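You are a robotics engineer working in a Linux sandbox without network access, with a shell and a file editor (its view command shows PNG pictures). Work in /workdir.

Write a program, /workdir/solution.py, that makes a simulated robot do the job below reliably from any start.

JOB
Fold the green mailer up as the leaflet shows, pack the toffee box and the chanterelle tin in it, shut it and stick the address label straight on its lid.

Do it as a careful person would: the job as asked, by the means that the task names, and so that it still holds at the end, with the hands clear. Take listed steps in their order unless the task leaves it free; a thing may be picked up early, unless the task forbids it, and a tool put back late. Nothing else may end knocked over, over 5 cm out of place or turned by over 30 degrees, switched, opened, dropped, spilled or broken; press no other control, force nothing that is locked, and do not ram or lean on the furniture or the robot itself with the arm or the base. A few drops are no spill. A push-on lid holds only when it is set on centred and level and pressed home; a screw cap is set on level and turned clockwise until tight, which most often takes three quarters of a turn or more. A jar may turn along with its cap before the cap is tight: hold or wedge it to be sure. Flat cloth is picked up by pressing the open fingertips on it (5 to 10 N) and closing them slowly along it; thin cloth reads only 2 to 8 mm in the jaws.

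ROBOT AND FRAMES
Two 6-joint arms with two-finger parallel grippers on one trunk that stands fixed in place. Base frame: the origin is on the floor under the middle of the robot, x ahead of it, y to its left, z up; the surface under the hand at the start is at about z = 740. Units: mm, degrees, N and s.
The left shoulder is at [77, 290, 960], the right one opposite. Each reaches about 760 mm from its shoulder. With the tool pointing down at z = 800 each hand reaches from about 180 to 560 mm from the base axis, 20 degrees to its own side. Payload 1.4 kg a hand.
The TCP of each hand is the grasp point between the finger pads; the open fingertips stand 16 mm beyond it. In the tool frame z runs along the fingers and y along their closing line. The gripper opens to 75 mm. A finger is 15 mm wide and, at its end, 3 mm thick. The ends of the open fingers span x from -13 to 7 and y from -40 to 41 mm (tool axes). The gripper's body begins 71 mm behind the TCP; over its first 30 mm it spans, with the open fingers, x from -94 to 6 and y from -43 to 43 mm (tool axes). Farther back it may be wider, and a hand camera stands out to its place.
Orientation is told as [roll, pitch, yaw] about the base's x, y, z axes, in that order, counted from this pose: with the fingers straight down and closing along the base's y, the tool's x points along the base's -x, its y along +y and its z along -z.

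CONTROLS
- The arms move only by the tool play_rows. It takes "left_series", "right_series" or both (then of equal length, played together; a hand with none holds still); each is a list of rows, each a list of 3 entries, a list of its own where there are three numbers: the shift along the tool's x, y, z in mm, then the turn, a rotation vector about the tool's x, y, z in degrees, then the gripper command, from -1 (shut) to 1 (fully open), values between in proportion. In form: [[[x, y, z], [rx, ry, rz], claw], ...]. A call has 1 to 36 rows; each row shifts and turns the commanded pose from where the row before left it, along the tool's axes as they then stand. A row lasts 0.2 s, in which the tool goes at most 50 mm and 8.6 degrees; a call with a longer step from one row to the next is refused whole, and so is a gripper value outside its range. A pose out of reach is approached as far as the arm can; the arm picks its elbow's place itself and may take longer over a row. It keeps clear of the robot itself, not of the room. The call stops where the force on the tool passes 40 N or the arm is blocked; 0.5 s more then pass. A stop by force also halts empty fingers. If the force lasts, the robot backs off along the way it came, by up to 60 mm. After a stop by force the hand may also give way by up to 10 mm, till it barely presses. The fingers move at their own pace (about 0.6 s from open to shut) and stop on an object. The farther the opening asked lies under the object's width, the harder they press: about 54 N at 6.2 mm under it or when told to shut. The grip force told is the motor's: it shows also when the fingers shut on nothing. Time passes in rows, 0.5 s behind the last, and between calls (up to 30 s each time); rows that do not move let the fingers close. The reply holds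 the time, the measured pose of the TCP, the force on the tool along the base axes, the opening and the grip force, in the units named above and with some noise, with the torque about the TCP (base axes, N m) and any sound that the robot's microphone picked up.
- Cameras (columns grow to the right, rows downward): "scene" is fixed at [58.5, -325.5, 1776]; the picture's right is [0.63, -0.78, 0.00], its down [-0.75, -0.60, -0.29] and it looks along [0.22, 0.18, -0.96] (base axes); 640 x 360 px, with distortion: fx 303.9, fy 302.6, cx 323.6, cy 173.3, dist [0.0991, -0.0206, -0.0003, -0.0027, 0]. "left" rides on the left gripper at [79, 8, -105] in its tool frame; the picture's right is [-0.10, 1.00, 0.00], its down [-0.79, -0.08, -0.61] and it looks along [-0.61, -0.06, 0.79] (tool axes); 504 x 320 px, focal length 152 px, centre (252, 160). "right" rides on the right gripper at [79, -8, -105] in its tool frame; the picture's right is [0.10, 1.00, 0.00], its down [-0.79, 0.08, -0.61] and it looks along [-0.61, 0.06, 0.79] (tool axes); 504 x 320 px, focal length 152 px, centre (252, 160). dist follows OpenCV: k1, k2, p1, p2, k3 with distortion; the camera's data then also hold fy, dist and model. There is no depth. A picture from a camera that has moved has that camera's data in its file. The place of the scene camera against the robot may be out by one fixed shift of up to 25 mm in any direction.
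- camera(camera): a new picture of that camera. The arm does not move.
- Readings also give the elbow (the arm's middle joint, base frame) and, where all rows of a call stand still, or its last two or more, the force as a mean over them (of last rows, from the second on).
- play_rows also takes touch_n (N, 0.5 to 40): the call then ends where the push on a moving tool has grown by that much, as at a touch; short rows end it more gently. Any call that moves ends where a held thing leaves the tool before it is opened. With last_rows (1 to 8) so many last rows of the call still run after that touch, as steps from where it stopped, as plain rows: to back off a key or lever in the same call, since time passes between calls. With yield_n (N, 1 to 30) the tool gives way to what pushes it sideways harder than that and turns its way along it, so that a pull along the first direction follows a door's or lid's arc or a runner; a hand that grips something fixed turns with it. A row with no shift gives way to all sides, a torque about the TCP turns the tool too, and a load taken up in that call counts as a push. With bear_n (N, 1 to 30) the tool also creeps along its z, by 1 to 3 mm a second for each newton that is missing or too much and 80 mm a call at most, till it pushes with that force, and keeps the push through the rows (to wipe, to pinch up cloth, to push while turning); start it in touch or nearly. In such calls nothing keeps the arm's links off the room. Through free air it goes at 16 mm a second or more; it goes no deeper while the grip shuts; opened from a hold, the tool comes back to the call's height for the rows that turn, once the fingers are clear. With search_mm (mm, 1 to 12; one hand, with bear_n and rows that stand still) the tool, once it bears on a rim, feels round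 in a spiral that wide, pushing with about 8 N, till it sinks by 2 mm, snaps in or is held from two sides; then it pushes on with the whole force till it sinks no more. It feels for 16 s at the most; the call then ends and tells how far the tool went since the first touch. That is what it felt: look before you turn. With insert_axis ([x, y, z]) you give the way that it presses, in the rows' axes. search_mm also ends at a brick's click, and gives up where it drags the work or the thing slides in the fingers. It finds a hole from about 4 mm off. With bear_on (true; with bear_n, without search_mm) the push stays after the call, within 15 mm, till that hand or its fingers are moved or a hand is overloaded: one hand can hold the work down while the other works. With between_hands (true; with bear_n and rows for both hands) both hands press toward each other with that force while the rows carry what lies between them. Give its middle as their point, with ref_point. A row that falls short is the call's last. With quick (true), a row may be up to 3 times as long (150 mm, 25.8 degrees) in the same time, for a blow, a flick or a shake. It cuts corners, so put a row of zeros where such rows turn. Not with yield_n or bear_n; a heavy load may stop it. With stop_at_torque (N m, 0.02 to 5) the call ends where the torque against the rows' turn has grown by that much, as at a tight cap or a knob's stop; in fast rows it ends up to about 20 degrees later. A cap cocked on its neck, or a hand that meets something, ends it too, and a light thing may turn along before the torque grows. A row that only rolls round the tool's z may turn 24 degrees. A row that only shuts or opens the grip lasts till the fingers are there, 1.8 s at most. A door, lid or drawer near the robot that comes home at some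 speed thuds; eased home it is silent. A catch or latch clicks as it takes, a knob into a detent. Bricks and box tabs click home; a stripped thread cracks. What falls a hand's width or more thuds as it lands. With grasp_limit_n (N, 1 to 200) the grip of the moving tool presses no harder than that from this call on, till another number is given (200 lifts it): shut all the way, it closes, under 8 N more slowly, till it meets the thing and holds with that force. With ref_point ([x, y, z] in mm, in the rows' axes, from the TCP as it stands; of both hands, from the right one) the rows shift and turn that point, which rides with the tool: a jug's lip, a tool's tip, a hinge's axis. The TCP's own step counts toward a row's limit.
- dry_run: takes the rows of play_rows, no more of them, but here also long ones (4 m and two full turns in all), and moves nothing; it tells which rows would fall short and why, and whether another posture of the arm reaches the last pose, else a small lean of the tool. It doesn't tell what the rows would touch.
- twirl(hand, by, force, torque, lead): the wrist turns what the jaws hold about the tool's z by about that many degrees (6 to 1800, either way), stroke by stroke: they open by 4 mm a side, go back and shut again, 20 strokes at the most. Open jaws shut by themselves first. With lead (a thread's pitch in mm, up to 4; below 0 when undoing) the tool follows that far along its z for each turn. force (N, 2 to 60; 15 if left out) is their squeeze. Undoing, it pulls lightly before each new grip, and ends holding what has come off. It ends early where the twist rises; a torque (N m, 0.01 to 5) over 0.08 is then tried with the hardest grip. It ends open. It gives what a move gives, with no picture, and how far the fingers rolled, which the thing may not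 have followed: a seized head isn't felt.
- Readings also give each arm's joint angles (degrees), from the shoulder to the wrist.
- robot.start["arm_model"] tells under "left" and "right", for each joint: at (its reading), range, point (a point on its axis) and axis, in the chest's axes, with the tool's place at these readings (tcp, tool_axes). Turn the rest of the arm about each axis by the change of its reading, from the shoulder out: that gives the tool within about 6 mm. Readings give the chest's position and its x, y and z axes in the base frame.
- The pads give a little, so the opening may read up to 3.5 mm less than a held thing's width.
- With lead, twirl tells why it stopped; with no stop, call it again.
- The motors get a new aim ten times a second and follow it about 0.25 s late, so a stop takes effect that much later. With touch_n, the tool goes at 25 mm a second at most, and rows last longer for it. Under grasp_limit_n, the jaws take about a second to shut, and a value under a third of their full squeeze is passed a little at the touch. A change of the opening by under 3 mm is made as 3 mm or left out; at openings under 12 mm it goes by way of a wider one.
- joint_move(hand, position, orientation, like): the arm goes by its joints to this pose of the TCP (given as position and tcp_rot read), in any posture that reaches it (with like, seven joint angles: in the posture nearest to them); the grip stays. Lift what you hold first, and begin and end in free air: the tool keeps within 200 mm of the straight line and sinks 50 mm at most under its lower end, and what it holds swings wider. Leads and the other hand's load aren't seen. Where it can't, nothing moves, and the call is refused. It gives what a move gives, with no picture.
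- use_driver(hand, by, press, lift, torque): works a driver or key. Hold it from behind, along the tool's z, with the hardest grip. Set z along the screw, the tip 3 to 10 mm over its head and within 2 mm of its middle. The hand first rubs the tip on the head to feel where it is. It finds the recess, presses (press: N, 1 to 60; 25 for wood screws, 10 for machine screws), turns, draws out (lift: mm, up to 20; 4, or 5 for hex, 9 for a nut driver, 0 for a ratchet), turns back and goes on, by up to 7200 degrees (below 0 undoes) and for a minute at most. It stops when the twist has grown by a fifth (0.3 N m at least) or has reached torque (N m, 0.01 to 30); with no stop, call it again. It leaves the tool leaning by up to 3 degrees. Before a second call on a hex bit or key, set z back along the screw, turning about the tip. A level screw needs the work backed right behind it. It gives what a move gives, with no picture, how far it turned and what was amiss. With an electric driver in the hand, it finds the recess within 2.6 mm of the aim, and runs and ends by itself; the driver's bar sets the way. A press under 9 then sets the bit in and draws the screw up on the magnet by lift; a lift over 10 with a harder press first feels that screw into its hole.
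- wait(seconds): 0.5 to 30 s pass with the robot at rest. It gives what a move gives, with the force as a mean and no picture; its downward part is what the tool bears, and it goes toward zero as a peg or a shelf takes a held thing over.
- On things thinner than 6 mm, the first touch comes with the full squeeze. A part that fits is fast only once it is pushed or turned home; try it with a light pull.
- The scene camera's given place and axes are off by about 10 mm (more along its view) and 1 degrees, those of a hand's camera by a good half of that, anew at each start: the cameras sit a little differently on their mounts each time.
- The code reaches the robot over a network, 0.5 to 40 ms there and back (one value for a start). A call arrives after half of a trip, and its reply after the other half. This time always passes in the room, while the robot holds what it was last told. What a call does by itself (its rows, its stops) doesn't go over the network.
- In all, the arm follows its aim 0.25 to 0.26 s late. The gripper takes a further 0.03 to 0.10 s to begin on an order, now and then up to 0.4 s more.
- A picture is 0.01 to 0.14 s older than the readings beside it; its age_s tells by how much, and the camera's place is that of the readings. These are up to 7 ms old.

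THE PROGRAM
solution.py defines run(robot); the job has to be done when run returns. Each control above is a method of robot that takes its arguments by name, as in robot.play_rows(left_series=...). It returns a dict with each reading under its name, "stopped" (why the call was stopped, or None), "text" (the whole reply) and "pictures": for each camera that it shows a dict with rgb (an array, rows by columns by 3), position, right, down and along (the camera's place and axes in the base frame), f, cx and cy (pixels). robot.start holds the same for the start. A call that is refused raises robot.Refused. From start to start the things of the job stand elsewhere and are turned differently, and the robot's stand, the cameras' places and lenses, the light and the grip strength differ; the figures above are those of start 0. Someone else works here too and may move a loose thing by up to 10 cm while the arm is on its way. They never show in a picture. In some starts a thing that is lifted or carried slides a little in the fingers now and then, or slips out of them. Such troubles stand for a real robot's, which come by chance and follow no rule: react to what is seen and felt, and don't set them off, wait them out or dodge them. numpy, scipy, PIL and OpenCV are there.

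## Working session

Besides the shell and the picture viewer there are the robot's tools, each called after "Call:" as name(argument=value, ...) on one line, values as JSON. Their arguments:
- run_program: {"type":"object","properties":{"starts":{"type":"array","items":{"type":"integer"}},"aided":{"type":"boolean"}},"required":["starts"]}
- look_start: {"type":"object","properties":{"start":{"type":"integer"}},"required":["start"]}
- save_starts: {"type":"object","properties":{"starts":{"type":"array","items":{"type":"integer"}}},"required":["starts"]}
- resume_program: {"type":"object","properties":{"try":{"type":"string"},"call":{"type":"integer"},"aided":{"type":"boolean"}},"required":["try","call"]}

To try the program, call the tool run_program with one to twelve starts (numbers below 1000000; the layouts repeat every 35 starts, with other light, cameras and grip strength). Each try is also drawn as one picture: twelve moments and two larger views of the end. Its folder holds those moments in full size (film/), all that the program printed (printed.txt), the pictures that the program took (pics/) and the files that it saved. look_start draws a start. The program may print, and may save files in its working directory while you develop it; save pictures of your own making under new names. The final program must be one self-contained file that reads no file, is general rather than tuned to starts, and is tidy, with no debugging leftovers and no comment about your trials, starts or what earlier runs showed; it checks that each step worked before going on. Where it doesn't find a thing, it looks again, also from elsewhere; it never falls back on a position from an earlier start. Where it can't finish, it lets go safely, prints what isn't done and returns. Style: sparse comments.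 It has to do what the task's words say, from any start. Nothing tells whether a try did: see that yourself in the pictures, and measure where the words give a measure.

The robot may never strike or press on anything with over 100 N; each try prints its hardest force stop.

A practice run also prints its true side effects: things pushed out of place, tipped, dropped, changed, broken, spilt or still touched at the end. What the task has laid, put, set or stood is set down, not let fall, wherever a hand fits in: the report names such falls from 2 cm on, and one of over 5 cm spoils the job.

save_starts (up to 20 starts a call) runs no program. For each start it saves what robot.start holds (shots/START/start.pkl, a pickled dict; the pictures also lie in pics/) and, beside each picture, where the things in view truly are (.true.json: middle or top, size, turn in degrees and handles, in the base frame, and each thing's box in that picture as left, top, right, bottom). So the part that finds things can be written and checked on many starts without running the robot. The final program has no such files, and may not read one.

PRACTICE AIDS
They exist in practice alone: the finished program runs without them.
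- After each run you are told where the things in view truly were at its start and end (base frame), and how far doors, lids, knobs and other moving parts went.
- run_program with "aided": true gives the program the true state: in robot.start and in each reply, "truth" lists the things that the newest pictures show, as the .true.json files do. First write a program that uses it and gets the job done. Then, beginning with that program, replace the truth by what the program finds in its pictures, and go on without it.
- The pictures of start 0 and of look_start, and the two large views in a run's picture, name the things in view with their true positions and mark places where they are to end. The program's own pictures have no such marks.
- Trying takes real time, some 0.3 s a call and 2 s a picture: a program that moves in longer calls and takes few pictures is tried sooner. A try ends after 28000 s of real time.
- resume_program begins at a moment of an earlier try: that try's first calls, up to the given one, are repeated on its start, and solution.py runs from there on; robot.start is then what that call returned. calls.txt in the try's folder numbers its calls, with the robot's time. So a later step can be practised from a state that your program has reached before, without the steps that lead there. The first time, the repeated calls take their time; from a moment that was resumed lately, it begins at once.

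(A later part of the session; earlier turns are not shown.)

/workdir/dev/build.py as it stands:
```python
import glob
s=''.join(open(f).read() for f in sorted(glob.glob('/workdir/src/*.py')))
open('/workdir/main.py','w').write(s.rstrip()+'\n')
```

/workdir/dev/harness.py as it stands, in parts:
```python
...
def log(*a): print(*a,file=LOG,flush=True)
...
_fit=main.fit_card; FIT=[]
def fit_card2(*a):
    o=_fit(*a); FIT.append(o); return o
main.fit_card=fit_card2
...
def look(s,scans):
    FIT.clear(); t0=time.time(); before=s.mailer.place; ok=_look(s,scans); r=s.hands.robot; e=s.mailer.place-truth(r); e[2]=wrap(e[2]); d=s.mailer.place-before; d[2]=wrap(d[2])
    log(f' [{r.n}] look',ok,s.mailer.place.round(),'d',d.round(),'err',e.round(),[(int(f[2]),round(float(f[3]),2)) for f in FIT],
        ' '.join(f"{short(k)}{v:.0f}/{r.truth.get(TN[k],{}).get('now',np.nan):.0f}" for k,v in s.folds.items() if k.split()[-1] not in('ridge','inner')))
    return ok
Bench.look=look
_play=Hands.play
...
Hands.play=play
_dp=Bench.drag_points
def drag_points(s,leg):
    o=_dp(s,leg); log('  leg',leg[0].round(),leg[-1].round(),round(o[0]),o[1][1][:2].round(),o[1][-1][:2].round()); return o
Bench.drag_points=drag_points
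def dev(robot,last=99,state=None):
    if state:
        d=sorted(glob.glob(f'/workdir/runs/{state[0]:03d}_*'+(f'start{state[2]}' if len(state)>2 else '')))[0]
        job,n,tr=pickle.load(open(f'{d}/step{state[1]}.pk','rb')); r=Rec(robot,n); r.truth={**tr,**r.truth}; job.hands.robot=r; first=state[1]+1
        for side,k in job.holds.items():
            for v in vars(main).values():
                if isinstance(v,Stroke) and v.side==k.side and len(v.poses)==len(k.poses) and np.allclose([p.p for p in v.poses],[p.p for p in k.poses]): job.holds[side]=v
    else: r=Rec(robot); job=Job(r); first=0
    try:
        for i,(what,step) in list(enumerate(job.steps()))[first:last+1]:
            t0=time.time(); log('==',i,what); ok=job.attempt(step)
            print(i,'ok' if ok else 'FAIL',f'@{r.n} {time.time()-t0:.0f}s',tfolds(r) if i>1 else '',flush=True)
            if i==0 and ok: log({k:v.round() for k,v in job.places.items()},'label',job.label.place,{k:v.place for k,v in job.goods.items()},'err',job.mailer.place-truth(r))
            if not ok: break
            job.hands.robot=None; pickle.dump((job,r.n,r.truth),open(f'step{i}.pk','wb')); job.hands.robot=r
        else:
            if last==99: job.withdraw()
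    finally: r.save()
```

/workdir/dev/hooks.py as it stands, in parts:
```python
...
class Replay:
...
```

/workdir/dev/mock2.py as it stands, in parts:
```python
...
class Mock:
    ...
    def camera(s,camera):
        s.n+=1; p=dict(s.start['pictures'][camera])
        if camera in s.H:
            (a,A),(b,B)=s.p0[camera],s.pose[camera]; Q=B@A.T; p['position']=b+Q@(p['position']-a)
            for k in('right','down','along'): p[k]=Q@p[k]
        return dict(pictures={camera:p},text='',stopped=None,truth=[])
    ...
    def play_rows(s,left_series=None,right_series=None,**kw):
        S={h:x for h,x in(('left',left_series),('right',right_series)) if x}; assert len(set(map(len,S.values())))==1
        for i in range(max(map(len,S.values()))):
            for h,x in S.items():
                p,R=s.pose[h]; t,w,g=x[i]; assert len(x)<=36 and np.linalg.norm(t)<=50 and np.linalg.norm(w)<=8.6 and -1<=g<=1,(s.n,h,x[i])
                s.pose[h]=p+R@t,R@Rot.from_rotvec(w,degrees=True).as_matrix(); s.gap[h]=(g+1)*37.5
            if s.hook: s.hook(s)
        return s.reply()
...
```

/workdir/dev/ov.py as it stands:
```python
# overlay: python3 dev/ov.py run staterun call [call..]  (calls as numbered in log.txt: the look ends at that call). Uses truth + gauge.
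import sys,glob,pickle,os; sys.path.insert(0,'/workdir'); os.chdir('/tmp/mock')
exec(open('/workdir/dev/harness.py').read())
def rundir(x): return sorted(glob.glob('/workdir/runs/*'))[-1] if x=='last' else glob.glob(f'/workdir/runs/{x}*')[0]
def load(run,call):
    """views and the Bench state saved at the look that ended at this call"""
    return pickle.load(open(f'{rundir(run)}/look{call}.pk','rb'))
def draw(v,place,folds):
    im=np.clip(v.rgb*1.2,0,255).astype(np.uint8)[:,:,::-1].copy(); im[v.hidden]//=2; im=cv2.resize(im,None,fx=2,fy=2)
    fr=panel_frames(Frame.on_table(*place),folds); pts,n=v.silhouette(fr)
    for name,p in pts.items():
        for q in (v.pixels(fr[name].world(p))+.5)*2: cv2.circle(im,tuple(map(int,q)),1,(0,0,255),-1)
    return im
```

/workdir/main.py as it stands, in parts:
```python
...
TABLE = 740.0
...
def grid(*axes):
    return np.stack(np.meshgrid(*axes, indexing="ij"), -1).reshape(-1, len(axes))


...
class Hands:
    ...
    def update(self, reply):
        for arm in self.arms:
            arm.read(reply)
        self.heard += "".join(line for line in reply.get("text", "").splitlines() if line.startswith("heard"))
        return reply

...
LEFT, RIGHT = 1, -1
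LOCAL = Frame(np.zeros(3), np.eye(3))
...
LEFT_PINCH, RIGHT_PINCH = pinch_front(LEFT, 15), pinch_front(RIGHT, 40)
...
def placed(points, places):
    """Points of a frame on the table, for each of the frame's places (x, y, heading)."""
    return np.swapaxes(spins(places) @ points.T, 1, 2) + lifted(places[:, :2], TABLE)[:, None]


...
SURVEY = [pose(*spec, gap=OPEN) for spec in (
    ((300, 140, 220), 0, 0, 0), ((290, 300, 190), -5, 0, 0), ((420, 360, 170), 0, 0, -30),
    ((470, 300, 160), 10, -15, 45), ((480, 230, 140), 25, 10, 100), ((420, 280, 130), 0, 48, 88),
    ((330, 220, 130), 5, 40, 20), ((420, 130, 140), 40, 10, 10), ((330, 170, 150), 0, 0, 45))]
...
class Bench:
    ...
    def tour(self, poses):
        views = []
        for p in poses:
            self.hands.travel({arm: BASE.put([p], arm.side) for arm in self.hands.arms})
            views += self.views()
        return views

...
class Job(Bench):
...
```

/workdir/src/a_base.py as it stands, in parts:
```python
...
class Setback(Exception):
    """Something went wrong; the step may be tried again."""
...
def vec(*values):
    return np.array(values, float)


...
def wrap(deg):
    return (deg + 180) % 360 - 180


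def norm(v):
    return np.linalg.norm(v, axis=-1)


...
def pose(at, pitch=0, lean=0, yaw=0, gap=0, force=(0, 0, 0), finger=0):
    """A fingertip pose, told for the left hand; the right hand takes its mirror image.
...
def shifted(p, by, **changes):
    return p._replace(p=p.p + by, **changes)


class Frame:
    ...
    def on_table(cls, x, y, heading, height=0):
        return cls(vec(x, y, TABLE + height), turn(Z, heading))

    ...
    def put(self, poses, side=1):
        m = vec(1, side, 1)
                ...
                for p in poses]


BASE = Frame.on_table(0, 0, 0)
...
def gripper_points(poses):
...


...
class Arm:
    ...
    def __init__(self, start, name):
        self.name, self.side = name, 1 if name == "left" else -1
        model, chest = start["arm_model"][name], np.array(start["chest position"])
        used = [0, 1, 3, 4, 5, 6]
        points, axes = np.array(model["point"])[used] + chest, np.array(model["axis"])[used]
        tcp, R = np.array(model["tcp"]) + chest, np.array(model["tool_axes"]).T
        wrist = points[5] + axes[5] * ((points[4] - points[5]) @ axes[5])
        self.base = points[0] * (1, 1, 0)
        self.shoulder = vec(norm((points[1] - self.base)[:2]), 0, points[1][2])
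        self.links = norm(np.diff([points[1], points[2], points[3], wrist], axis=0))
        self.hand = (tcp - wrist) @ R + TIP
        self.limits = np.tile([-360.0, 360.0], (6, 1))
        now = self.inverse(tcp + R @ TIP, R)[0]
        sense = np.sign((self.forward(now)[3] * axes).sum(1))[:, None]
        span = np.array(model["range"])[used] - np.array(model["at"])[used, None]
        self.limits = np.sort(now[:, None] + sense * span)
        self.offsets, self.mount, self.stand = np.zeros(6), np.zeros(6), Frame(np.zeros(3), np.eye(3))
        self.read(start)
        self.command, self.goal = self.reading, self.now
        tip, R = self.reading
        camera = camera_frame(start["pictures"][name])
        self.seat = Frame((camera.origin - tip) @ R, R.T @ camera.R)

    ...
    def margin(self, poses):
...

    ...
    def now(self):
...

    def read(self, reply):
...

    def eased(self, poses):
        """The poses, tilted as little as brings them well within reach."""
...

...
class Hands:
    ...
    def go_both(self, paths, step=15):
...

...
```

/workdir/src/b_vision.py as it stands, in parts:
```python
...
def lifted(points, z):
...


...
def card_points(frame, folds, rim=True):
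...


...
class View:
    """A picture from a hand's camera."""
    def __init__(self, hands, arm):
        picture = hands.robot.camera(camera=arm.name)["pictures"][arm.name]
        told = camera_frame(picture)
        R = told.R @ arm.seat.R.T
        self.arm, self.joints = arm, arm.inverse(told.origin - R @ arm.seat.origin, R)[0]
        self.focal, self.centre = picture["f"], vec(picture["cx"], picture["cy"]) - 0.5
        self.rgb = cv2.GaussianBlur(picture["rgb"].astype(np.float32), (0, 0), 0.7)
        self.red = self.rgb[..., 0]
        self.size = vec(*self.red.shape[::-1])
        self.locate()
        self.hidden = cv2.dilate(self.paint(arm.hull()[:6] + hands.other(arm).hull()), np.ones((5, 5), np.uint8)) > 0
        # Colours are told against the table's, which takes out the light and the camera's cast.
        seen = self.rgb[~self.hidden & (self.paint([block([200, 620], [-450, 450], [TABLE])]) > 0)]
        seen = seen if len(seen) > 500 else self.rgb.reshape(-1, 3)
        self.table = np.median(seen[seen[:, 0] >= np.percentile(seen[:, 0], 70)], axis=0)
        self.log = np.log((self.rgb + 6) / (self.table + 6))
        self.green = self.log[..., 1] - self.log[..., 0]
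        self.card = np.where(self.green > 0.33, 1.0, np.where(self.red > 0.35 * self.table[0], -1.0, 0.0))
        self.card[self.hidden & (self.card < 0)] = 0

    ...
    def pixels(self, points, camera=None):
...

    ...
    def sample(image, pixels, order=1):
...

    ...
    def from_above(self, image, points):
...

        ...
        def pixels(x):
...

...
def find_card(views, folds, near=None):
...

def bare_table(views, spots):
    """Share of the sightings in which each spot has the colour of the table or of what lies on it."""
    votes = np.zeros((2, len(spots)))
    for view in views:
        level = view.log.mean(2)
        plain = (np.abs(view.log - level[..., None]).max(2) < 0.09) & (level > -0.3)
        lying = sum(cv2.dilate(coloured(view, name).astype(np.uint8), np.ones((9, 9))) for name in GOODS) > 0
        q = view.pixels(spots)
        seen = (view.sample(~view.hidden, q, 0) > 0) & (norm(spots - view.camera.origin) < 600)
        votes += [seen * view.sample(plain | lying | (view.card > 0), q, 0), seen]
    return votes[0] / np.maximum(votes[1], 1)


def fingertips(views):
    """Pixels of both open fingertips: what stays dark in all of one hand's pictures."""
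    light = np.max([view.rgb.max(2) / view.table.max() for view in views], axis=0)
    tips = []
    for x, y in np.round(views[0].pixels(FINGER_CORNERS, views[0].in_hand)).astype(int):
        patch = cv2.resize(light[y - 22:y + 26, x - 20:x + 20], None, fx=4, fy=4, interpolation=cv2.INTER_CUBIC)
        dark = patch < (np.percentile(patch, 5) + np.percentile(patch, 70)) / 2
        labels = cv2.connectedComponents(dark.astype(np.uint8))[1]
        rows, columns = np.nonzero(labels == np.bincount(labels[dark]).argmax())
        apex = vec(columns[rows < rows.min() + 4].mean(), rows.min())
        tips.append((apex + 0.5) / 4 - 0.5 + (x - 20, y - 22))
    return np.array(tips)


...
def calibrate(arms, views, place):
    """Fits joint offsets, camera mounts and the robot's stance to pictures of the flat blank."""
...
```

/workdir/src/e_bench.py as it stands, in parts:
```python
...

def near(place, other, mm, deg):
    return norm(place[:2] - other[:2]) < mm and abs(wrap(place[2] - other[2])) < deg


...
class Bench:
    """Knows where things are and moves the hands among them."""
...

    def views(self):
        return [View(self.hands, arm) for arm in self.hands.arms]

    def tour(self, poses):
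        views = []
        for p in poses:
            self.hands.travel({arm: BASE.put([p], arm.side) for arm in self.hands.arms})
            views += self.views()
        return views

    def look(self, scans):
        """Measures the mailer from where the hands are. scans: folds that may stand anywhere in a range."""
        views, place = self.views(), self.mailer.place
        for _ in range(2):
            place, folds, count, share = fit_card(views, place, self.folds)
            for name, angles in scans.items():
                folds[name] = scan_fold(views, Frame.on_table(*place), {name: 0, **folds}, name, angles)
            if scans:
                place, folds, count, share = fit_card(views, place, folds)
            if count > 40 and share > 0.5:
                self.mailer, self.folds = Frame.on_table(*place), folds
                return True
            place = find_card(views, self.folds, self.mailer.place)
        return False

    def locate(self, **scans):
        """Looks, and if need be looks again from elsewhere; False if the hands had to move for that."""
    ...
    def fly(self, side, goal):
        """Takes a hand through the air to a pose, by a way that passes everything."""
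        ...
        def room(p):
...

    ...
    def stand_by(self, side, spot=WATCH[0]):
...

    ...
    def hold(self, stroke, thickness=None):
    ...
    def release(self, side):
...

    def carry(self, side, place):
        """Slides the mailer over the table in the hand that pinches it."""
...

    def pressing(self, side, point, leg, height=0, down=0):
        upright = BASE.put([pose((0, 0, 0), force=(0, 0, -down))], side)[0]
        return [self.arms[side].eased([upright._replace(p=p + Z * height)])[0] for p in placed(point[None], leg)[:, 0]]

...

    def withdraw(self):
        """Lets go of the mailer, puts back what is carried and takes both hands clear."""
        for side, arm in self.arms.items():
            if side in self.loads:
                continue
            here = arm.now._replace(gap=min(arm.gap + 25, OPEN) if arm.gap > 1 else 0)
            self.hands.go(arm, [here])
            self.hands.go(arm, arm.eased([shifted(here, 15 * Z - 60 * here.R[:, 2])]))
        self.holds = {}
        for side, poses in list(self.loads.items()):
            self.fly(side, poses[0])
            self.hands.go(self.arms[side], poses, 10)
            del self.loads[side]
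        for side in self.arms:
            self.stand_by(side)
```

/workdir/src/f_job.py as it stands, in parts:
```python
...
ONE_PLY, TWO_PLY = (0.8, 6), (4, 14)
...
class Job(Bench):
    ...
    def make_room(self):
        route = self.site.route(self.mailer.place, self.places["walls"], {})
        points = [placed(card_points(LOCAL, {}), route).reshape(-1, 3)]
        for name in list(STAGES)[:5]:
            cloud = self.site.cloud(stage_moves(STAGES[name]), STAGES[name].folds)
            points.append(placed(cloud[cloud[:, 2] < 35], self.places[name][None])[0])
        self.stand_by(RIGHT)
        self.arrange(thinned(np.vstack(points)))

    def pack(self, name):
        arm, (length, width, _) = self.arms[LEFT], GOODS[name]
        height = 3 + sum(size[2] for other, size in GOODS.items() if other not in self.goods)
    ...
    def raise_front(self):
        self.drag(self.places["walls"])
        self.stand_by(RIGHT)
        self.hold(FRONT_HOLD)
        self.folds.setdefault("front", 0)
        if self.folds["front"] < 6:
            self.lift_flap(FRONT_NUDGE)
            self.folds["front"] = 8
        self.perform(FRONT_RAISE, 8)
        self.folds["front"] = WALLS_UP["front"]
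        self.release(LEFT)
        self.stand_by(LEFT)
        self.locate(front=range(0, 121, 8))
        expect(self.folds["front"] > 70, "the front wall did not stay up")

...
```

```bash
cd /workdir; python3 - <<'E'
s=open('src/e_bench.py').read()
a=s.index('    def pressing('); b=s.index('    def withdraw')
s=s[:a]+'''    def in_notch(self, side, pair, leg, out=0, height=0, down=0):
        """A fingertip in one of two notches of the blank's outline, at each place of a leg."""
        (point, opening), other = pair[side], pair[-side][0]
        point = point + (opening * out if out else 6 * (other - point) / norm(other - point)) + Z * height
        upright = BASE.put([pose((0, 0, 0), force=(0, 0, -down))], side)[0]
        return [self.arms[side].eased([upright._replace(p=p)])[0] for p in placed(point[None], leg)[:, 0]]

    def notches(self, leg):
        """The best two opposite notches for this leg, and how well they will do."""
        def rate(pair):
            ways = {side: self.in_notch(side, pair, leg[np.linspace(0, len(leg) - 1, 4).astype(int)]) for side in pair}
            apart = min(a.p[1] - b.p[1] for a, b in zip(ways[LEFT], ways[RIGHT]))
            return apart / 100 + min(15, apart - 160, *(min(2 * self.arms[side].margin(way), self.site.room(gripper_points(way)))
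                                                        for side, way in ways.items()))
        return max(((rate(pair), pair) for pair in NOTCH_PAIRS), key=lambda option: option[0])

    def drag(self, place):
        """Slides the flat blank between two fingertips, leg by leg."""
        def together(step, poses_of):
            if not self.hands.go_both({arm: poses_of(side) for side, arm in self.arms.items()}, step):
                raise Setback("the blank could not be moved")

        def tips(side, *how):
            return self.in_notch(side, pair, leg, *how)

        for _ in range(8):
            if near(self.mailer.place, place, 12, 4):
                return
            route = self.site.route(self.mailer.place, place, self.folds, self.goods.values())
            spun = np.abs(route[:, 2] - route[0, 2])
            for parts in np.ceil(spun[-1] / 92 + 1e-6) + np.arange(4):
                leg = route[spun <= spun[-1] / parts + 3]
                score, pair = self.notches(leg)
                if score > 8:
                    break
            for side in sorted(self.arms, key=lambda side: side * (self.arms[side].now.p - tips(side)[0].p)[1]):
                self.fly(side, tips(side, 18, 70)[0])
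            if not (self.locate() and near(self.mailer.place, leg[0], 15, 6)):
                continue
            leg[0] += (*(self.mailer.place - leg[0])[:2], wrap(self.mailer.heading - leg[0, 2]))
            together(8, lambda side: [tips(side, 18, 12)[0], tips(side, 18, 0, 4)[0]])
            together(12, lambda side: tips(side, 0, 0, 4))
            lag = {side: np.clip(arm.goal.p - arm.now.p, -15, 15) * (1, 1, 0) for side, arm in self.arms.items()}
            together(8, lambda side: [shifted(self.arms[side].goal, lag[side])])
            together(12, lambda side: [tips(side, 6, 3)[-1], tips(side, 15, 12)[-1], tips(side, 18, 70)[-1]])
            self.mailer = Frame.on_table(*leg[-1])
            self.locate()
        raise Setback("the blank does not get to its place")

'''+s[b:]
s=s.replace('''

def near(''','''NOTCH_PAIRS = [{side: (vec(*a, 0) * (1, s, 1), vec(*way, 0) * (1, s, 1)),
                -side: (vec(-60.5, -144 * s, 0), vec(-0.7, -0.7 * s, 0))}
               for a, way in (((60.5, 144), (0.7, 0.7)), ((221, 86), (0.55, 0.83))) for s in (1, -1) for side in (LEFT, RIGHT)]


def near(''')
s=s.replace('''        views, place = self.views(), self.mailer.place
''','''        views = [View(self.hands, arm) for side, arm in self.arms.items() if side not in self.holds]
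        place = self.mailer.place
''')
s=s.replace('''    def views(self):
        return [View(self.hands, arm) for arm in self.hands.arms]

''','').replace("views += self.views()","views += [View(self.hands, arm) for arm in self.hands.arms]")
s=s.replace("count > 40","count > 20")
open('src/e_bench.py','w').write(s)
s=open('src/b_vision.py').read()
a=s.index('        seen = seen if len(seen) > 500'); b=s.index('        self.log =')
s=s[:a]+'''        if arm.table is not None:
            ratio = np.log((seen + 6) / (arm.table + 6))
            seen = seen[(np.ptp(ratio, axis=1) < 0.1) & (ratio[:, 0] > -0.5)]
        self.table = np.median(seen[seen[:, 0] >= np.percentile(seen[:, 0], 70)], axis=0) if len(seen) > 500 else arm.table
        arm.table = self.table if arm.table is None else arm.table
'''+s[b:]
open('src/b_vision.py','w').write(s)
s=open('src/a_base.py').read()
s=s.replace("        self.read(start)\n","        self.table = None  # the table's colour in this arm's camera\n        self.read(start)\n")
open('src/a_base.py','w').write(s)
s=open('src/f_job.py').read()
s=s.replace('''            self.drag(self.places["walls"])
        self.fly(LEFT''','''            self.stand_by(RIGHT)
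            self.hold(LEFT_PINCH, ONE_PLY)
            self.carry(LEFT, self.places["walls"])
            self.release(LEFT)
        self.fly(LEFT''')
s=s.replace("points = [placed(card_points(LOCAL, {}), route).reshape(-1, 3)]","notches = [point + 25 * opening for pair in NOTCH_PAIRS for point, opening in pair.values()]\n        points = [placed(np.vstack([card_points(LOCAL, {}), notches]), route).reshape(-1, 3)]")
open('src/f_job.py','w').write(s)
s=open('dev/harness.py').read()
s=s.replace("_dp=Bench.drag_points","_dp=Bench.notches").replace("Bench.drag_points=","Bench.notches=").replace("o[1][1][:2].round(),o[1][-1][:2].round()","o[1][1][0][:2].round(),o[1][-1][0][:2].round()")
s=s.replace("def fit_card2(*a):\n    o=_fit(*a); FIT.append(o); return o","VIEWS=[]\ndef fit_card2(*a):\n    o=_fit(*a); FIT.append(o); VIEWS[:]=a[0]; return o")
s=s.replace("    return ok\nBench.look=look","""    pickle.dump(dict(views=[(v.arm,v.joints,v.rgb.astype(np.uint8),v.hidden,v.table,v.focal,v.centre) for v in VIEWS],before=before,f0=f0,place=s.mailer.place,folds=s.folds,scans=scans,truth=r.truth),open(f'look{r.n}.pk','wb'))
    return ok
Bench.look=look""").replace("before=s.mailer.place; ok","before=s.mailer.place; f0=dict(s.folds); ok")
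s=s.replace("        for side,k in job.holds.items():","        for a in job.hands.arms: a.table=getattr(a,'table',np.array([215,196,166.] if a.side>0 else [175,163,137.]))\n        for side,k in job.holds.items():")
open('dev/harness.py','w').write(s)
s=open('dev/ov.py').read()
s=s.replace("""    return pickle.load(open(f'{rundir(run)}/look{call}.pk','rb'))
""","""    L=pickle.load(open(f'{rundir(run)}/look{call}.pk','rb')); V=[]
    for arm,q,rgb,hid,tab,f,c in L['views']:
        v=View.__new__(View); v.arm,v.joints,v.rgb,v.hidden,v.table,v.focal,v.centre=arm,q,rgb.astype(np.float32)+.5,hid,tab,f,c
        v.red=v.rgb[...,0]; v.size=vec(*v.red.shape[::-1]); v.locate(); v.log=np.log((v.rgb+6)/(tab+6)); v.green=v.log[...,1]-v.log[...,0]
        v.card=np.where(v.green>.33,1.,np.where(v.red>.35*tab[0],-1.,0.)); v.card[hid&(v.card<0)]=0; V.append(v)
    L['views']=V; return L
""")
s+='''
if __name__=='__main__' and len(sys.argv)>2:
    ims=[]
    for c in sys.argv[2:]:
        L=load(sys.argv[1],c); ims+=[cv2.putText(draw(v,L['place'],L['folds']),c+v.arm.name,(5,30),0,1,(0,255,255),2) for v in L['views']]
    ims+=[ims[0]*0]*(len(ims)%2); cv2.imwrite('/tmp/a.png',cv2.resize(np.vstack([np.hstack(ims[i:i+2]) for i in range(0,len(ims),2)]),None,fx=.55,fy=.55,interpolation=cv2.INTER_AREA))
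'''
open('dev/ov.py','w').write(s)
E
python3 dev/build.py; python3 /tmp/dry.py 10; grep leg /tmp/mock/log.txt
```

```text
   fly left n=62 rows 28 c 61 5 21 -> [-62.  62.  95.]
10: 1@2/2s 2@36/6s 3@61/1s 4@74/1s 5@88/1s 6@102/0s 7@122/0s 8@135/1s 9@144/1s 10@164/1s 11@175/0s 12@175/0s rows 1892
  leg [448.  16. -89.] [350. -30.   0.] 17 [-60. 144.] [221. -86.]
  leg [350. -30.   0.] [386. -65.  90.] 17 [221.  86.] [ -60. -144.]
```

Call:
resume_program(try="066_start10", call=28, aided=true)

```text
start 10: the program ran to its end; ended at 247 s after 86 calls; force stops 0; side effects: none; picture: runs/068_start10/film.png
truly, at the start (base frame, mm): green mailer middle [448.0, 16.0, 741.0], turned -179.0 degrees; toffee box middle [595.0, 214.0, 749.0], turned -37.0 degrees; green mailer inside top [448.0, 12.0, 743.0], turned -179.0 degrees; chanterelle tin middle [458.0, 313.0, 749.0], turned -46.0 degrees; address label middle [569.0, -438.0, 815.0], turned -77.0 degrees; green mailer right back ear middle [334.0, -70.0, 741.0], turned to 0.0 degrees (shut 90.0, open 0.0); green mailer right lid wing middle [345.0, -158.0, 741.0], turned to 0.0 degrees (shut 90.0, open 0.0); green mailer right outer wall middle [324.0, 15.0, 741.0], turned to -0.0 degrees (shut 90.0, open 0.0); green mailer right wall top middle [290.0, 15.0, 741.0], turned to -0.0 degrees (shut 90.0, open 0.0); green mailer right inner wall middle [256.0, 14.0, 741.0], turned to -0.0 degrees (shut 90.0, open 0.0); green mailer back wall middle [448.0, -71.0, 741.0], turned to -0.0 degrees (shut 90.0, open 0.0); green mailer lid middle [449.0, -156.0, 741.0], turned to -0.0 degrees (shut 90.0, open 0.0); green mailer right front ear middle [332.0, 101.0, 741.0], turned to -0.0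 degrees (shut 90.0, open 0.0); green mailer tuck flap middle [450.0, -238.0, 741.0], turned to -0.0 degrees (shut 90.0, open 0.0); green mailer front wall middle [447.0, 103.0, 741.0], turned to 0.0 degrees (shut 90.0, open 0.0); green mailer left lid wing middle [554.0, -156.0, 741.0], turned to 0.0 degrees (shut 90.0, open 0.0)
truly, at the end (base frame, mm): green mailer middle [387.0, -66.0, 741.0], turned -1.0 degrees; toffee box middle [595.0, 214.0, 749.0], turned -37.0 degrees; chanterelle tin middle [458.0, 313.0, 749.0], turned -46.0 degrees; address label middle [569.0, -438.0, 815.0], turned -77.0 degrees; green mailer left front ear middle [271.0, -125.0, 770.0], turned to -0.7 degrees (shut 90.0, open 0.0); green mailer front wall middle [386.0, -127.0, 771.0], turned to 82.3 degrees (shut 90.0, open 0.0); green mailer left outer wall middle [263.0, -64.0, 742.0], turned to 0.1 degrees (shut 90.0, open 0.0); green mailer left back ear middle [273.0, 0.0, 770.0], turned to -1.1 degrees (shut 90.0, open 0.0); green mailer left wall top middle [229.0, -63.0, 742.0], turned to 0.0 degrees (shut 90.0, open 0.0); green mailer left lid wing middle [284.0, 43.0, 843.0], turned to 0.2 degrees (shut 90.0, open 0.0); green mailer back wall middle [388.0, -2.0, 771.0], turned to 75.2 degrees (shut 90.0, open 0.0); green mailer lid middle [389.0, 41.0, 843.0], turned to -24.7 degrees (shut 90.0, open 0.0); green mailer left inner wall middle [196.0, -63.0, 742.0], turned to -0.0 degrees (shut 90.0, open 0.0); green mailer right front ear middle [501.0, -129.0, 770.0], turned to -0.7 degrees (shut 90.0, open 0.0); green mailer tuck flap middle [390.0, 90.0, 908.0], turned to 7.5 degrees (shut 90.0, open 0.0); green mailer right outer wall middle [511.0, -68.0, 742.0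], turned to 0.0 degrees (shut 90.0, open 0.0)
truly, parts that move: green mailer right back ear turns from 90 (shut) to 0 (open) degrees: 0 at the start, -3.9 to 0.3 on the way, -1.1 at the end; green mailer right lid wing turns from 90 (shut) to 0 (open) degrees: 0 at the start, 0 to 0.1 on the way, 0.1 at the end; green mailer right outer wall turns from 90 (shut) to 0 (open) degrees: -0 at the start, -0 to -0 on the way, 0 at the end; green mailer right wall top turns from 90 (shut) to 0 (open) degrees: -0 at the start, -0 to 0.2 on the way, 0.2 at the end; green mailer right inner wall turns from 90 (shut) to 0 (open) degrees: -0 at the start, -0 to -0 on the way, -0 at the end; green mailer back wall turns from 90 (shut) to 0 (open) degrees: -0 at the start, -0 to 136.6 on the way, 75.2 at the end; green mailer lid turns from 90 (shut) to 0 (open) degrees: -0 at the start, -48.5 to 4.5 on the way, -24.7 at the end; green mailer right front ear turns from 90 (shut) to 0 (open) degrees: -0 at the start, -10.7 to 0.1 on the way, -0.7 at the end
2 ok @87 237s fr82
3 ok @112 117s fr82 ba75 li-25 tu8 lbe-1 rbe-1
  > 114 ['left hand out of reach, approached as far as the arm can: row 28 (row 28: the arm would meet the other arm; short by 6.0 mm and 1.0 degrees)']
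Setback: the left hand did not get to its place.
4 FAIL @114 8s fr82 ba75 li-25 tu8 lbe-1 rbe-1
```

```bash
cd /workdir; cut -c1-170 runs/068*/log.txt | head -70; python3 dev/ov.py last 87 112
```

```text
== 2 raise the front wall
  leg [440.  11. -90.] [335. -30.   0.] 7 [-60. 144.] [221. -86.]
  leg [440.  11. -90.] [341.  -8. -30.] 18 [-60. 144.] [221. -86.]
 [32] look True [441.  11. -90.] d [ 1. -0. -0.] err [-7. -5. -1.] [(183, 0.76)] 
 [33] l  off [-5.   2.3  0.7] F [ 0.  0. -4.] felt [-8.  2.  7.] gap 0.0
 [33] r  off [ 0.8 -1.  -1.3] F [ 0.  0. -4.] felt [ 0. -0.  4.] gap 0.0
 [34] l  off [ 9.9  5.5 -1.6] F [ 0.  0. -4.] felt [4. 2. 8.] gap 0.0
 [34] r  off [ -0.9 -12.2   0. ] F [ 0.  0. -4.] felt [-5. -5.  3.] gap 0.0
 [35] l  off [ 2.3  9.9 -1.3] F [ 0.  0. -4.] felt [0. 3. 5.] gap 0.0
 [35] r  off [  4.3 -16.1   0.2] F [ 0.  0. -4.] felt [-1. -6.  4.] gap 0.0
 [38] look True [338.  -9. -30.] d [-3. -2.  0.] err [-5. -3. -1.] [(214, 0.87)] 
  leg [338.  -9. -30.] [341. -53.  30.] -7 [ 60. 144.] [ -60. -144.]
  leg [338.  -9. -30.] [336. -40.  12.] -7 [-60. 144.] [  60. -144.]
  leg [338.  -9. -30.] [335. -30.   0.] 6 [-60. 144.] [221. -86.]
  leg [338.  -9. -30.] [335. -26.  -6.] 18 [-60. 144.] [  60. -144.]
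 [42] look True [337.  -9. -30.] d [-1. -0. -1.] err [-6. -3. -1.] [(210, 0.7)] 
 [43] l  off [ 2.8  1.1 -1.6] F [ 0.  0. -4.] felt [-3.  0.  2.] gap 0.0
 [43] r  off [ 1.  -1.7 -1.2] F [ 0.  0. -4.] felt [2. 2. 6.] gap 0.0
 [44] l  off [ 7.   9.7 -1.5] F [ 0.  0. -4.] felt [5. 1. 7.] gap 0.0
 [44] r  off [-0.3 -5.8  0.2] F [ 0.  0. -4.] felt [-2. -3.  2.] gap 0.0
 [45] l  off [-1.9 13.5 -1. ] F [ 0.  0. -4.] felt [-0.  3.  2.] gap 0.0
 [45] r  off [  1.1 -10.2  -0.2] F [ 0.  0. -4.] felt [-1. -4.  2.] gap 0.0
 [48] look True [334. -26.  -6.] d [-1. -0. -0.] err [-6. -4. -1.] [(233, 0.92)] 
  leg [334. -26.  -6.] [347. -60.  42.] -6 [221.  86.] [ -60. -144.]
  leg [334. -26.  -6.] [339. -48.  24.] -6 [221.  86.] [ -60. -144.]
  leg [334. -26.  -6.] [337. -44.  18.] -6 [221.  86.] [ -60. -144.]
  leg [334. -26.  -6.] [336. -40.  12.] -6 [221.  86.] [ -60. -144.]
 [52] look True [330. -25.  -6.] d [-3.  0.  0.] err [-10.  -3.  -1.] [(148, 0.68)] 
 [53] l  off [-3.3  2.3  1.2] F [ 0.  0. -4.] felt [ 4. -2.  8.] gap 0.0
 [53] r  off [ 1.9 -0.3 -0.9] F [ 0.  0. -4.] felt [ 1. -0.  2.] gap 0.0
 [54] l  off [17.7 -4.1  1.1] F [ 0.  0. -4.] felt [10. -3.  2.] gap 0.0
 [54] r  off [-10.9  -6.3  -0.3] F [ 0.  0. -4.] felt [-4. -3.  2.] gap 0.0
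 [55] l  off [20.3  3.4  1.4] F [ 0.  0. -4.] felt [10. -0.  0.] gap 0.0
 [55] r  off [-16.  -11.9   0. ] F [ 0.  0. -4.] felt [-6. -4.  2.] gap 0.0
 [58] look True [334. -40.  14.] d [-2. -1.  2.] err [-8. -4. -1.] [(137, 0.64)] 
  leg [334. -40.  14.] [386. -65.  90.] 18 [221.  86.] [ -60. -144.]
 [62] look True [334. -41.  15.] d [ 0. -1.  0.] err [-8. -5. -0.] [(143, 0.66)] 
 [63] l  off [-0.5  0.   0.1] F [ 0.  0. -4.] felt [ 5. -2.  6.] gap 0.0
 [63] r  off [ 2.9 -1.2  0.1] F [ 0.  0. -4.] felt [-1.  0.  1.] gap 0.0
 [64] l  off [ 7.   2.3 -1.7] F [ 0.  0. -4.] felt [0. 0. 3.] gap 0.0
 [64] r  off [ -9.7 -26.2   1.5] F [ 0.  0. -4.] felt [ 6. -4.  4.] gap 0.0
 [65] l  off [ 3.1  4.4 -1.2] F [ 0.  0. -4.] felt [-0.  2.  4.] gap 0.0
 [65] r  off [ -7.5 -22.6   0.9] F [ 0.  0. -4.] felt [-7. -9.  6.] gap 0.0
 [68] look True [385. -69.  89.] d [-1. -4. -1.] err [-2. -4. -0.] [(186, 0.78)] 
 [72] look True [380. -71.  88.] d [-5. -2. -1.] err [-7. -6. -1.] [(156, 0.81)] 
 [73] l  off [-2.2  2.5 -4.7] F [ -0.  -2. -22.] felt [-2.  5. 24.] gap 0.0
 [75] look True [379. -68.  88.] d [-0.  3.  1.] err [-8. -3. -1.] [(36, 0.72)] fr0/0
 [76] r  off [ 3.6  3.6 -0.4] F [ 0. 11.  0.] felt [ -4. -12.   2.] gap 0.0
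 [80] look True [377. -65.  88.] d [-2.  3. -1.] err [-10.   0.  -1.] [(73, 0.76)] fr7/11
 [81] r  off [-1.6 -6.7  0.7] F [ 0.  2. -3.] felt [-2. -7.  7.] gap 0.0
 [87] look True [381. -67.  89.] d [ 4. -2.  1.] err [-6. -2. -0.] [(313, 0.89), (312, 0.89)] fr84/82
== 3 raise the back wall
 [91] look True [381. -67.  88.] d [-0. -0. -1.] err [-6. -2. -1.] [(131, 0.7)] fr84/82
 [92] r  off [-2.8 -5.1 -3.6] F [  0.   2. -22.] felt [ 1. -4. 22.] gap 0.0
 [94] look True [380. -67.  88.] d [-0. -0. -0.] err [-7. -2. -1.] [(88, 0.89)] fr84/82
 [95] l  off [ 1.8 -3.4 -2.9] F [ -0. -11.   0.] felt [-2. 11.  1.] gap 0.0
 [101] look True [379. -65.  88.] d [-1.  3. -0.] err [-8. -1. -1.] [(151, 0.71)] fr82/82 tu12/8
 [102] r  off [-0.5 -4.4 -2.3] F [  0.   2. -22.] felt [ 1. -2. 17.] gap 0.0
 [104] look True [379. -69.  88.] d [-0. -5.  0.] err [-8. -5. -1.] [(93, 0.63)] fr84/82 tu13/8
 [106] l  off [ 0.1 10.1 -7.3] F [ -0.  -7. -11.] felt [-0. 14. 16.] gap 0.0
 [112] look True [378. -72.  88.] d [-0. -3.  0.] err [-9. -6. -1.] [(209, 0.66), (210, 0.66)] fr80/82 tu13/8 ba76/75 li-27/-25
== 4 fold the right ears in
 [114] l FAILED off [ 2.  -2.4 27.4] F [0. 0. 0.] felt [ 0. -2.  1.] gap 36.0
```

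View /tmp/a.png

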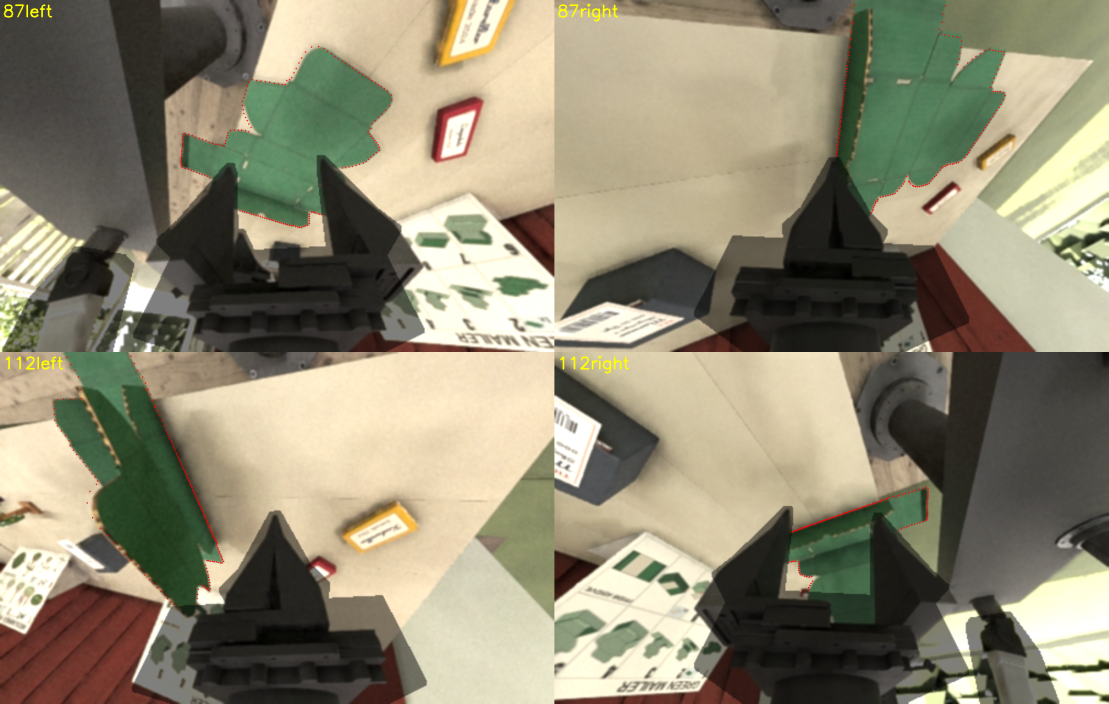

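```bash
cd /workdir; for d in runs/064_*; do stat -c '%y %n' $d/printed.txt $(ls $d/pics/*.png | head -4 | tail -1) | cut -c12-19,36-; done; head -20 runs/068*/calls.txt | cut -c1-150; sed -n '29,60p' runs/068*/calls.txt | cut -c1-100; stat -c '%y %n' runs/068*/look*.pk | cut -c12-19,36- | sort | head -8
```

```text
18:11:10 runs/064_start0/printed.txt
00:00:00 runs/064_start0/pics/002_left.png
18:11:46 runs/064_start11/printed.txt
00:00:00 runs/064_start11/pics/002_left.png
18:11:11 runs/064_start16/printed.txt
00:00:00 runs/064_start16/pics/002_left.png
18:11:57 runs/064_start18/printed.txt
00:00:00 runs/064_start18/pics/003_left.png
18:11:11 runs/064_start2/printed.txt
00:00:00 runs/064_start2/pics/002_left.png
18:11:52 runs/064_start21/printed.txt
00:00:00 runs/064_start21/pics/002_left.png
18:11:51 runs/064_start27/printed.txt
00:00:00 runs/064_start27/pics/002_left.png
18:11:13 runs/064_start29/printed.txt
00:00:00 runs/064_start29/pics/002_left.png
1 1.4 s play_rows
2 1.4 s camera
3 1.4 s camera
4 3.8 s play_rows
5 3.8 s camera
6 3.8 s camera
7 6.1 s play_rows
8 6.1 s camera
9 6.2 s camera
10 11.1 s play_rows
11 11.1 s camera
12 11.2 s camera
13 14.0 s play_rows
14 14.0 s camera
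15 14.0 s camera
16 16.4 s play_rows
17 16.4 s camera
18 16.4 s camera
19 20.4 s play_rows
20 20.4 s camera
29 51.9 s play_rows
30 55.3 s play_rows
31 55.3 s camera
32 55.4 s camera
33 58.5 s play_rows
34 65.5 s play_rows
35 66.5 s play_rows
36 69.2 s play_rows
37 69.2 s camera
38 69.3 s camera
39 72.4 s play_rows
40 76.4 s play_rows
41 76.4 s camera
42 76.5 s camera
43 79.2 s play_rows
44 82.0 s play_rows
45 82.9 s play_rows
46 85.3 s play_rows
47 85.3 s camera
48 85.4 s camera
49 90.3 s play_rows
50 95.3 s play_rows
51 95.3 s camera
52 95.4 s camera
53 98.3 s play_rows
54 100.6 s play_rows
55 101.6 s play_rows
56 104.2 s play_rows
57 104.2 s camera
58 104.2 s camera
59 107.0 s play_rows
60 107.9 s play_rows
18:54:50 runs/068_start10/look32.pk
18:55:22 runs/068_start10/look38.pk
18:55:33 runs/068_start10/look42.pk
18:55:53 runs/068_start10/look48.pk
18:56:09 runs/068_start10/look52.pk
18:56:28 runs/068_start10/look58.pk
18:56:36 runs/068_start10/look62.pk
18:57:07 runs/068_start10/look68.pk
```

```bash
cd /workdir; ls runs/064_start0 runs/064_start0/pics | head -20; python3 - <<'E'
s=open('src/b_vision.py').read()
a=s.index('def bare_table'); b=s.index('def fingertips')
s=s[:a]+'''def table_edges(views):
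    """Lines (normal, offset) round the spots that have the table's colour in most sightings."""
    xs, ys = np.arange(120, 700, 12), np.arange(-500, 800, 12)
    spots = lifted(grid(xs, ys), TABLE)
    votes = np.zeros((2, len(spots)))
    for view in views:
        level = view.log.mean(2)
        plain = (np.abs(view.log - level[..., None]).max(2) < 0.09) & (level > -0.3)
        q = view.pixels(spots)
        seen = (view.sample(~view.hidden, q, 0) > 0) & (norm(spots - view.camera.origin) < 600)
        votes += [seen * view.sample(plain, q, 0), seen]
    bare = (votes[0] > 0.7 * votes[1] + 0.5).reshape(len(xs), -1).astype(np.uint8)
    bare = cv2.morphologyEx(bare, cv2.MORPH_OPEN, np.ones((3, 3)))
    return ConvexHull(spots[bare.ravel() > 0, :2]).equations


'''+s[b:]
open('src/b_vision.py','w').write(s)
E
python3 dev/build.py; cat > /tmp/t9.py <<'E'
exec(open('/workdir/dev/ov.py').read())
ims=[]
for run in sys.argv[1:]:
    rp=Replay(rundir(run)); J=Job(rp); J.hands.travel=lambda p:[J.hands.update(rp.play_rows()) for _ in iter(lambda:rp.log[rp.i][0]=='play_rows',False)]
    V=J.tour(SURVEY); place,share=calibrate(J.hands.arms,V,find_card(V[:4],{})); E=table_edges(V)
    P=lifted(grid(np.arange(800,100,-3),np.arange(800,-520,-3)),TABLE).reshape(234,-1,3)
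    im=np.nan_to_num(np.nanmedian([v.from_above(v.rgb/v.table*200,P) for v in V[:6]],0)).clip(0,255).astype(np.uint8)[...,::-1].copy()
    d=(P[...,:2]@E[:,:2].T+E[:,2]).max(-1); im[abs(d)<2]=(0,0,255); ims.append(im); print(run,share)
cv2.imwrite('/tmp/a.png',np.hstack(ims))
E
python3 /tmp/t9.py 065 066 2>&1 | grep -v Warn
```

```text
runs/064_start0:
calls.txt
film
film.png
pics
printed.txt
solution.py

runs/064_start0/pics:
000_left.json
000_left.png
000_right.json
000_right.png
000_scene.json
000_scene.png
002_left.json
002_left.png
Traceback (most recent call last):
  File "/tmp/t9.py", line 1, in <module>
    exec(open('/workdir/dev/ov.py').read())
    ~~~~^^^^^^^^^^^^^^^^^^^^^^^^^^^^^^^^^^^
  File "<string>", line 23, in <module>
  File "<string>", line 7, in load
FileNotFoundError: [Errno 2] No such file or directory: '/workdir/runs/065_start16/look066.pk'
```

View /tmp/a.png

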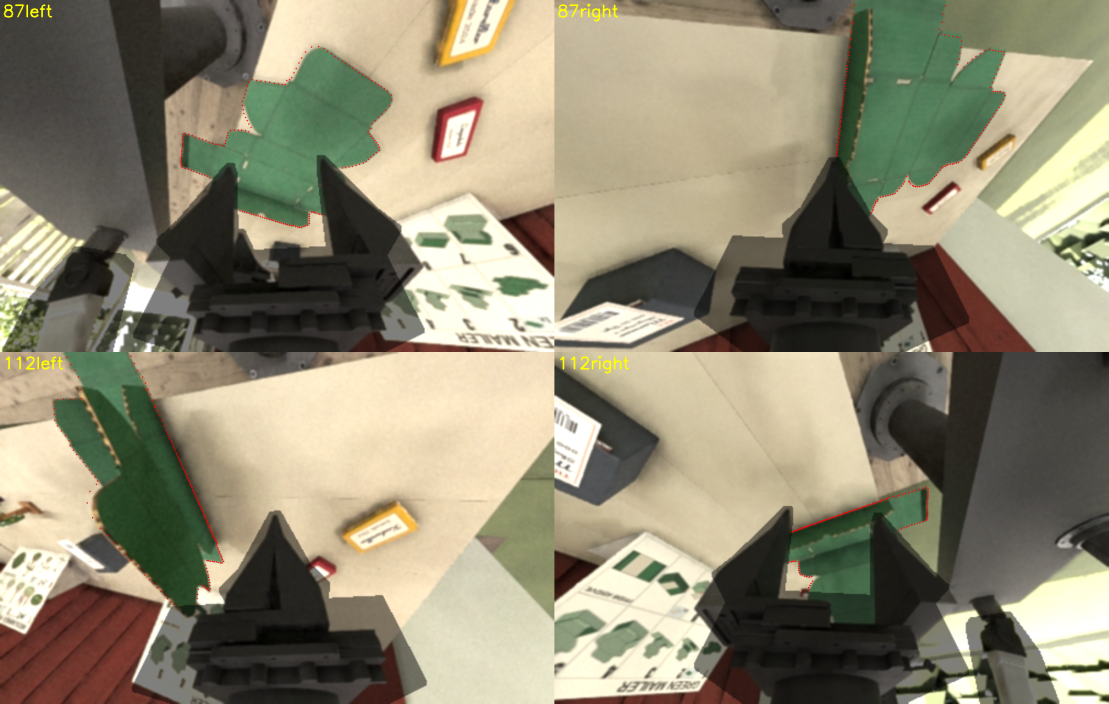

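```bash
cd /workdir; sed -i "s/if __name__=='__main__' and len(sys.argv)>2:/if sys.argv[0].endswith('ov.py'):/" dev/ov.py; python3 /tmp/t9.py 065 066 2>&1 | grep -v Warn
```

```text
  im=np.nan_to_num(np.nanmedian([v.from_above(v.rgb/v.table*200,P) for v in V[:6]],0)).clip(0,255).astype(np.uint8)[...,::-1].copy()
065 0.8724265946675667
066 0.9027046013347383
```

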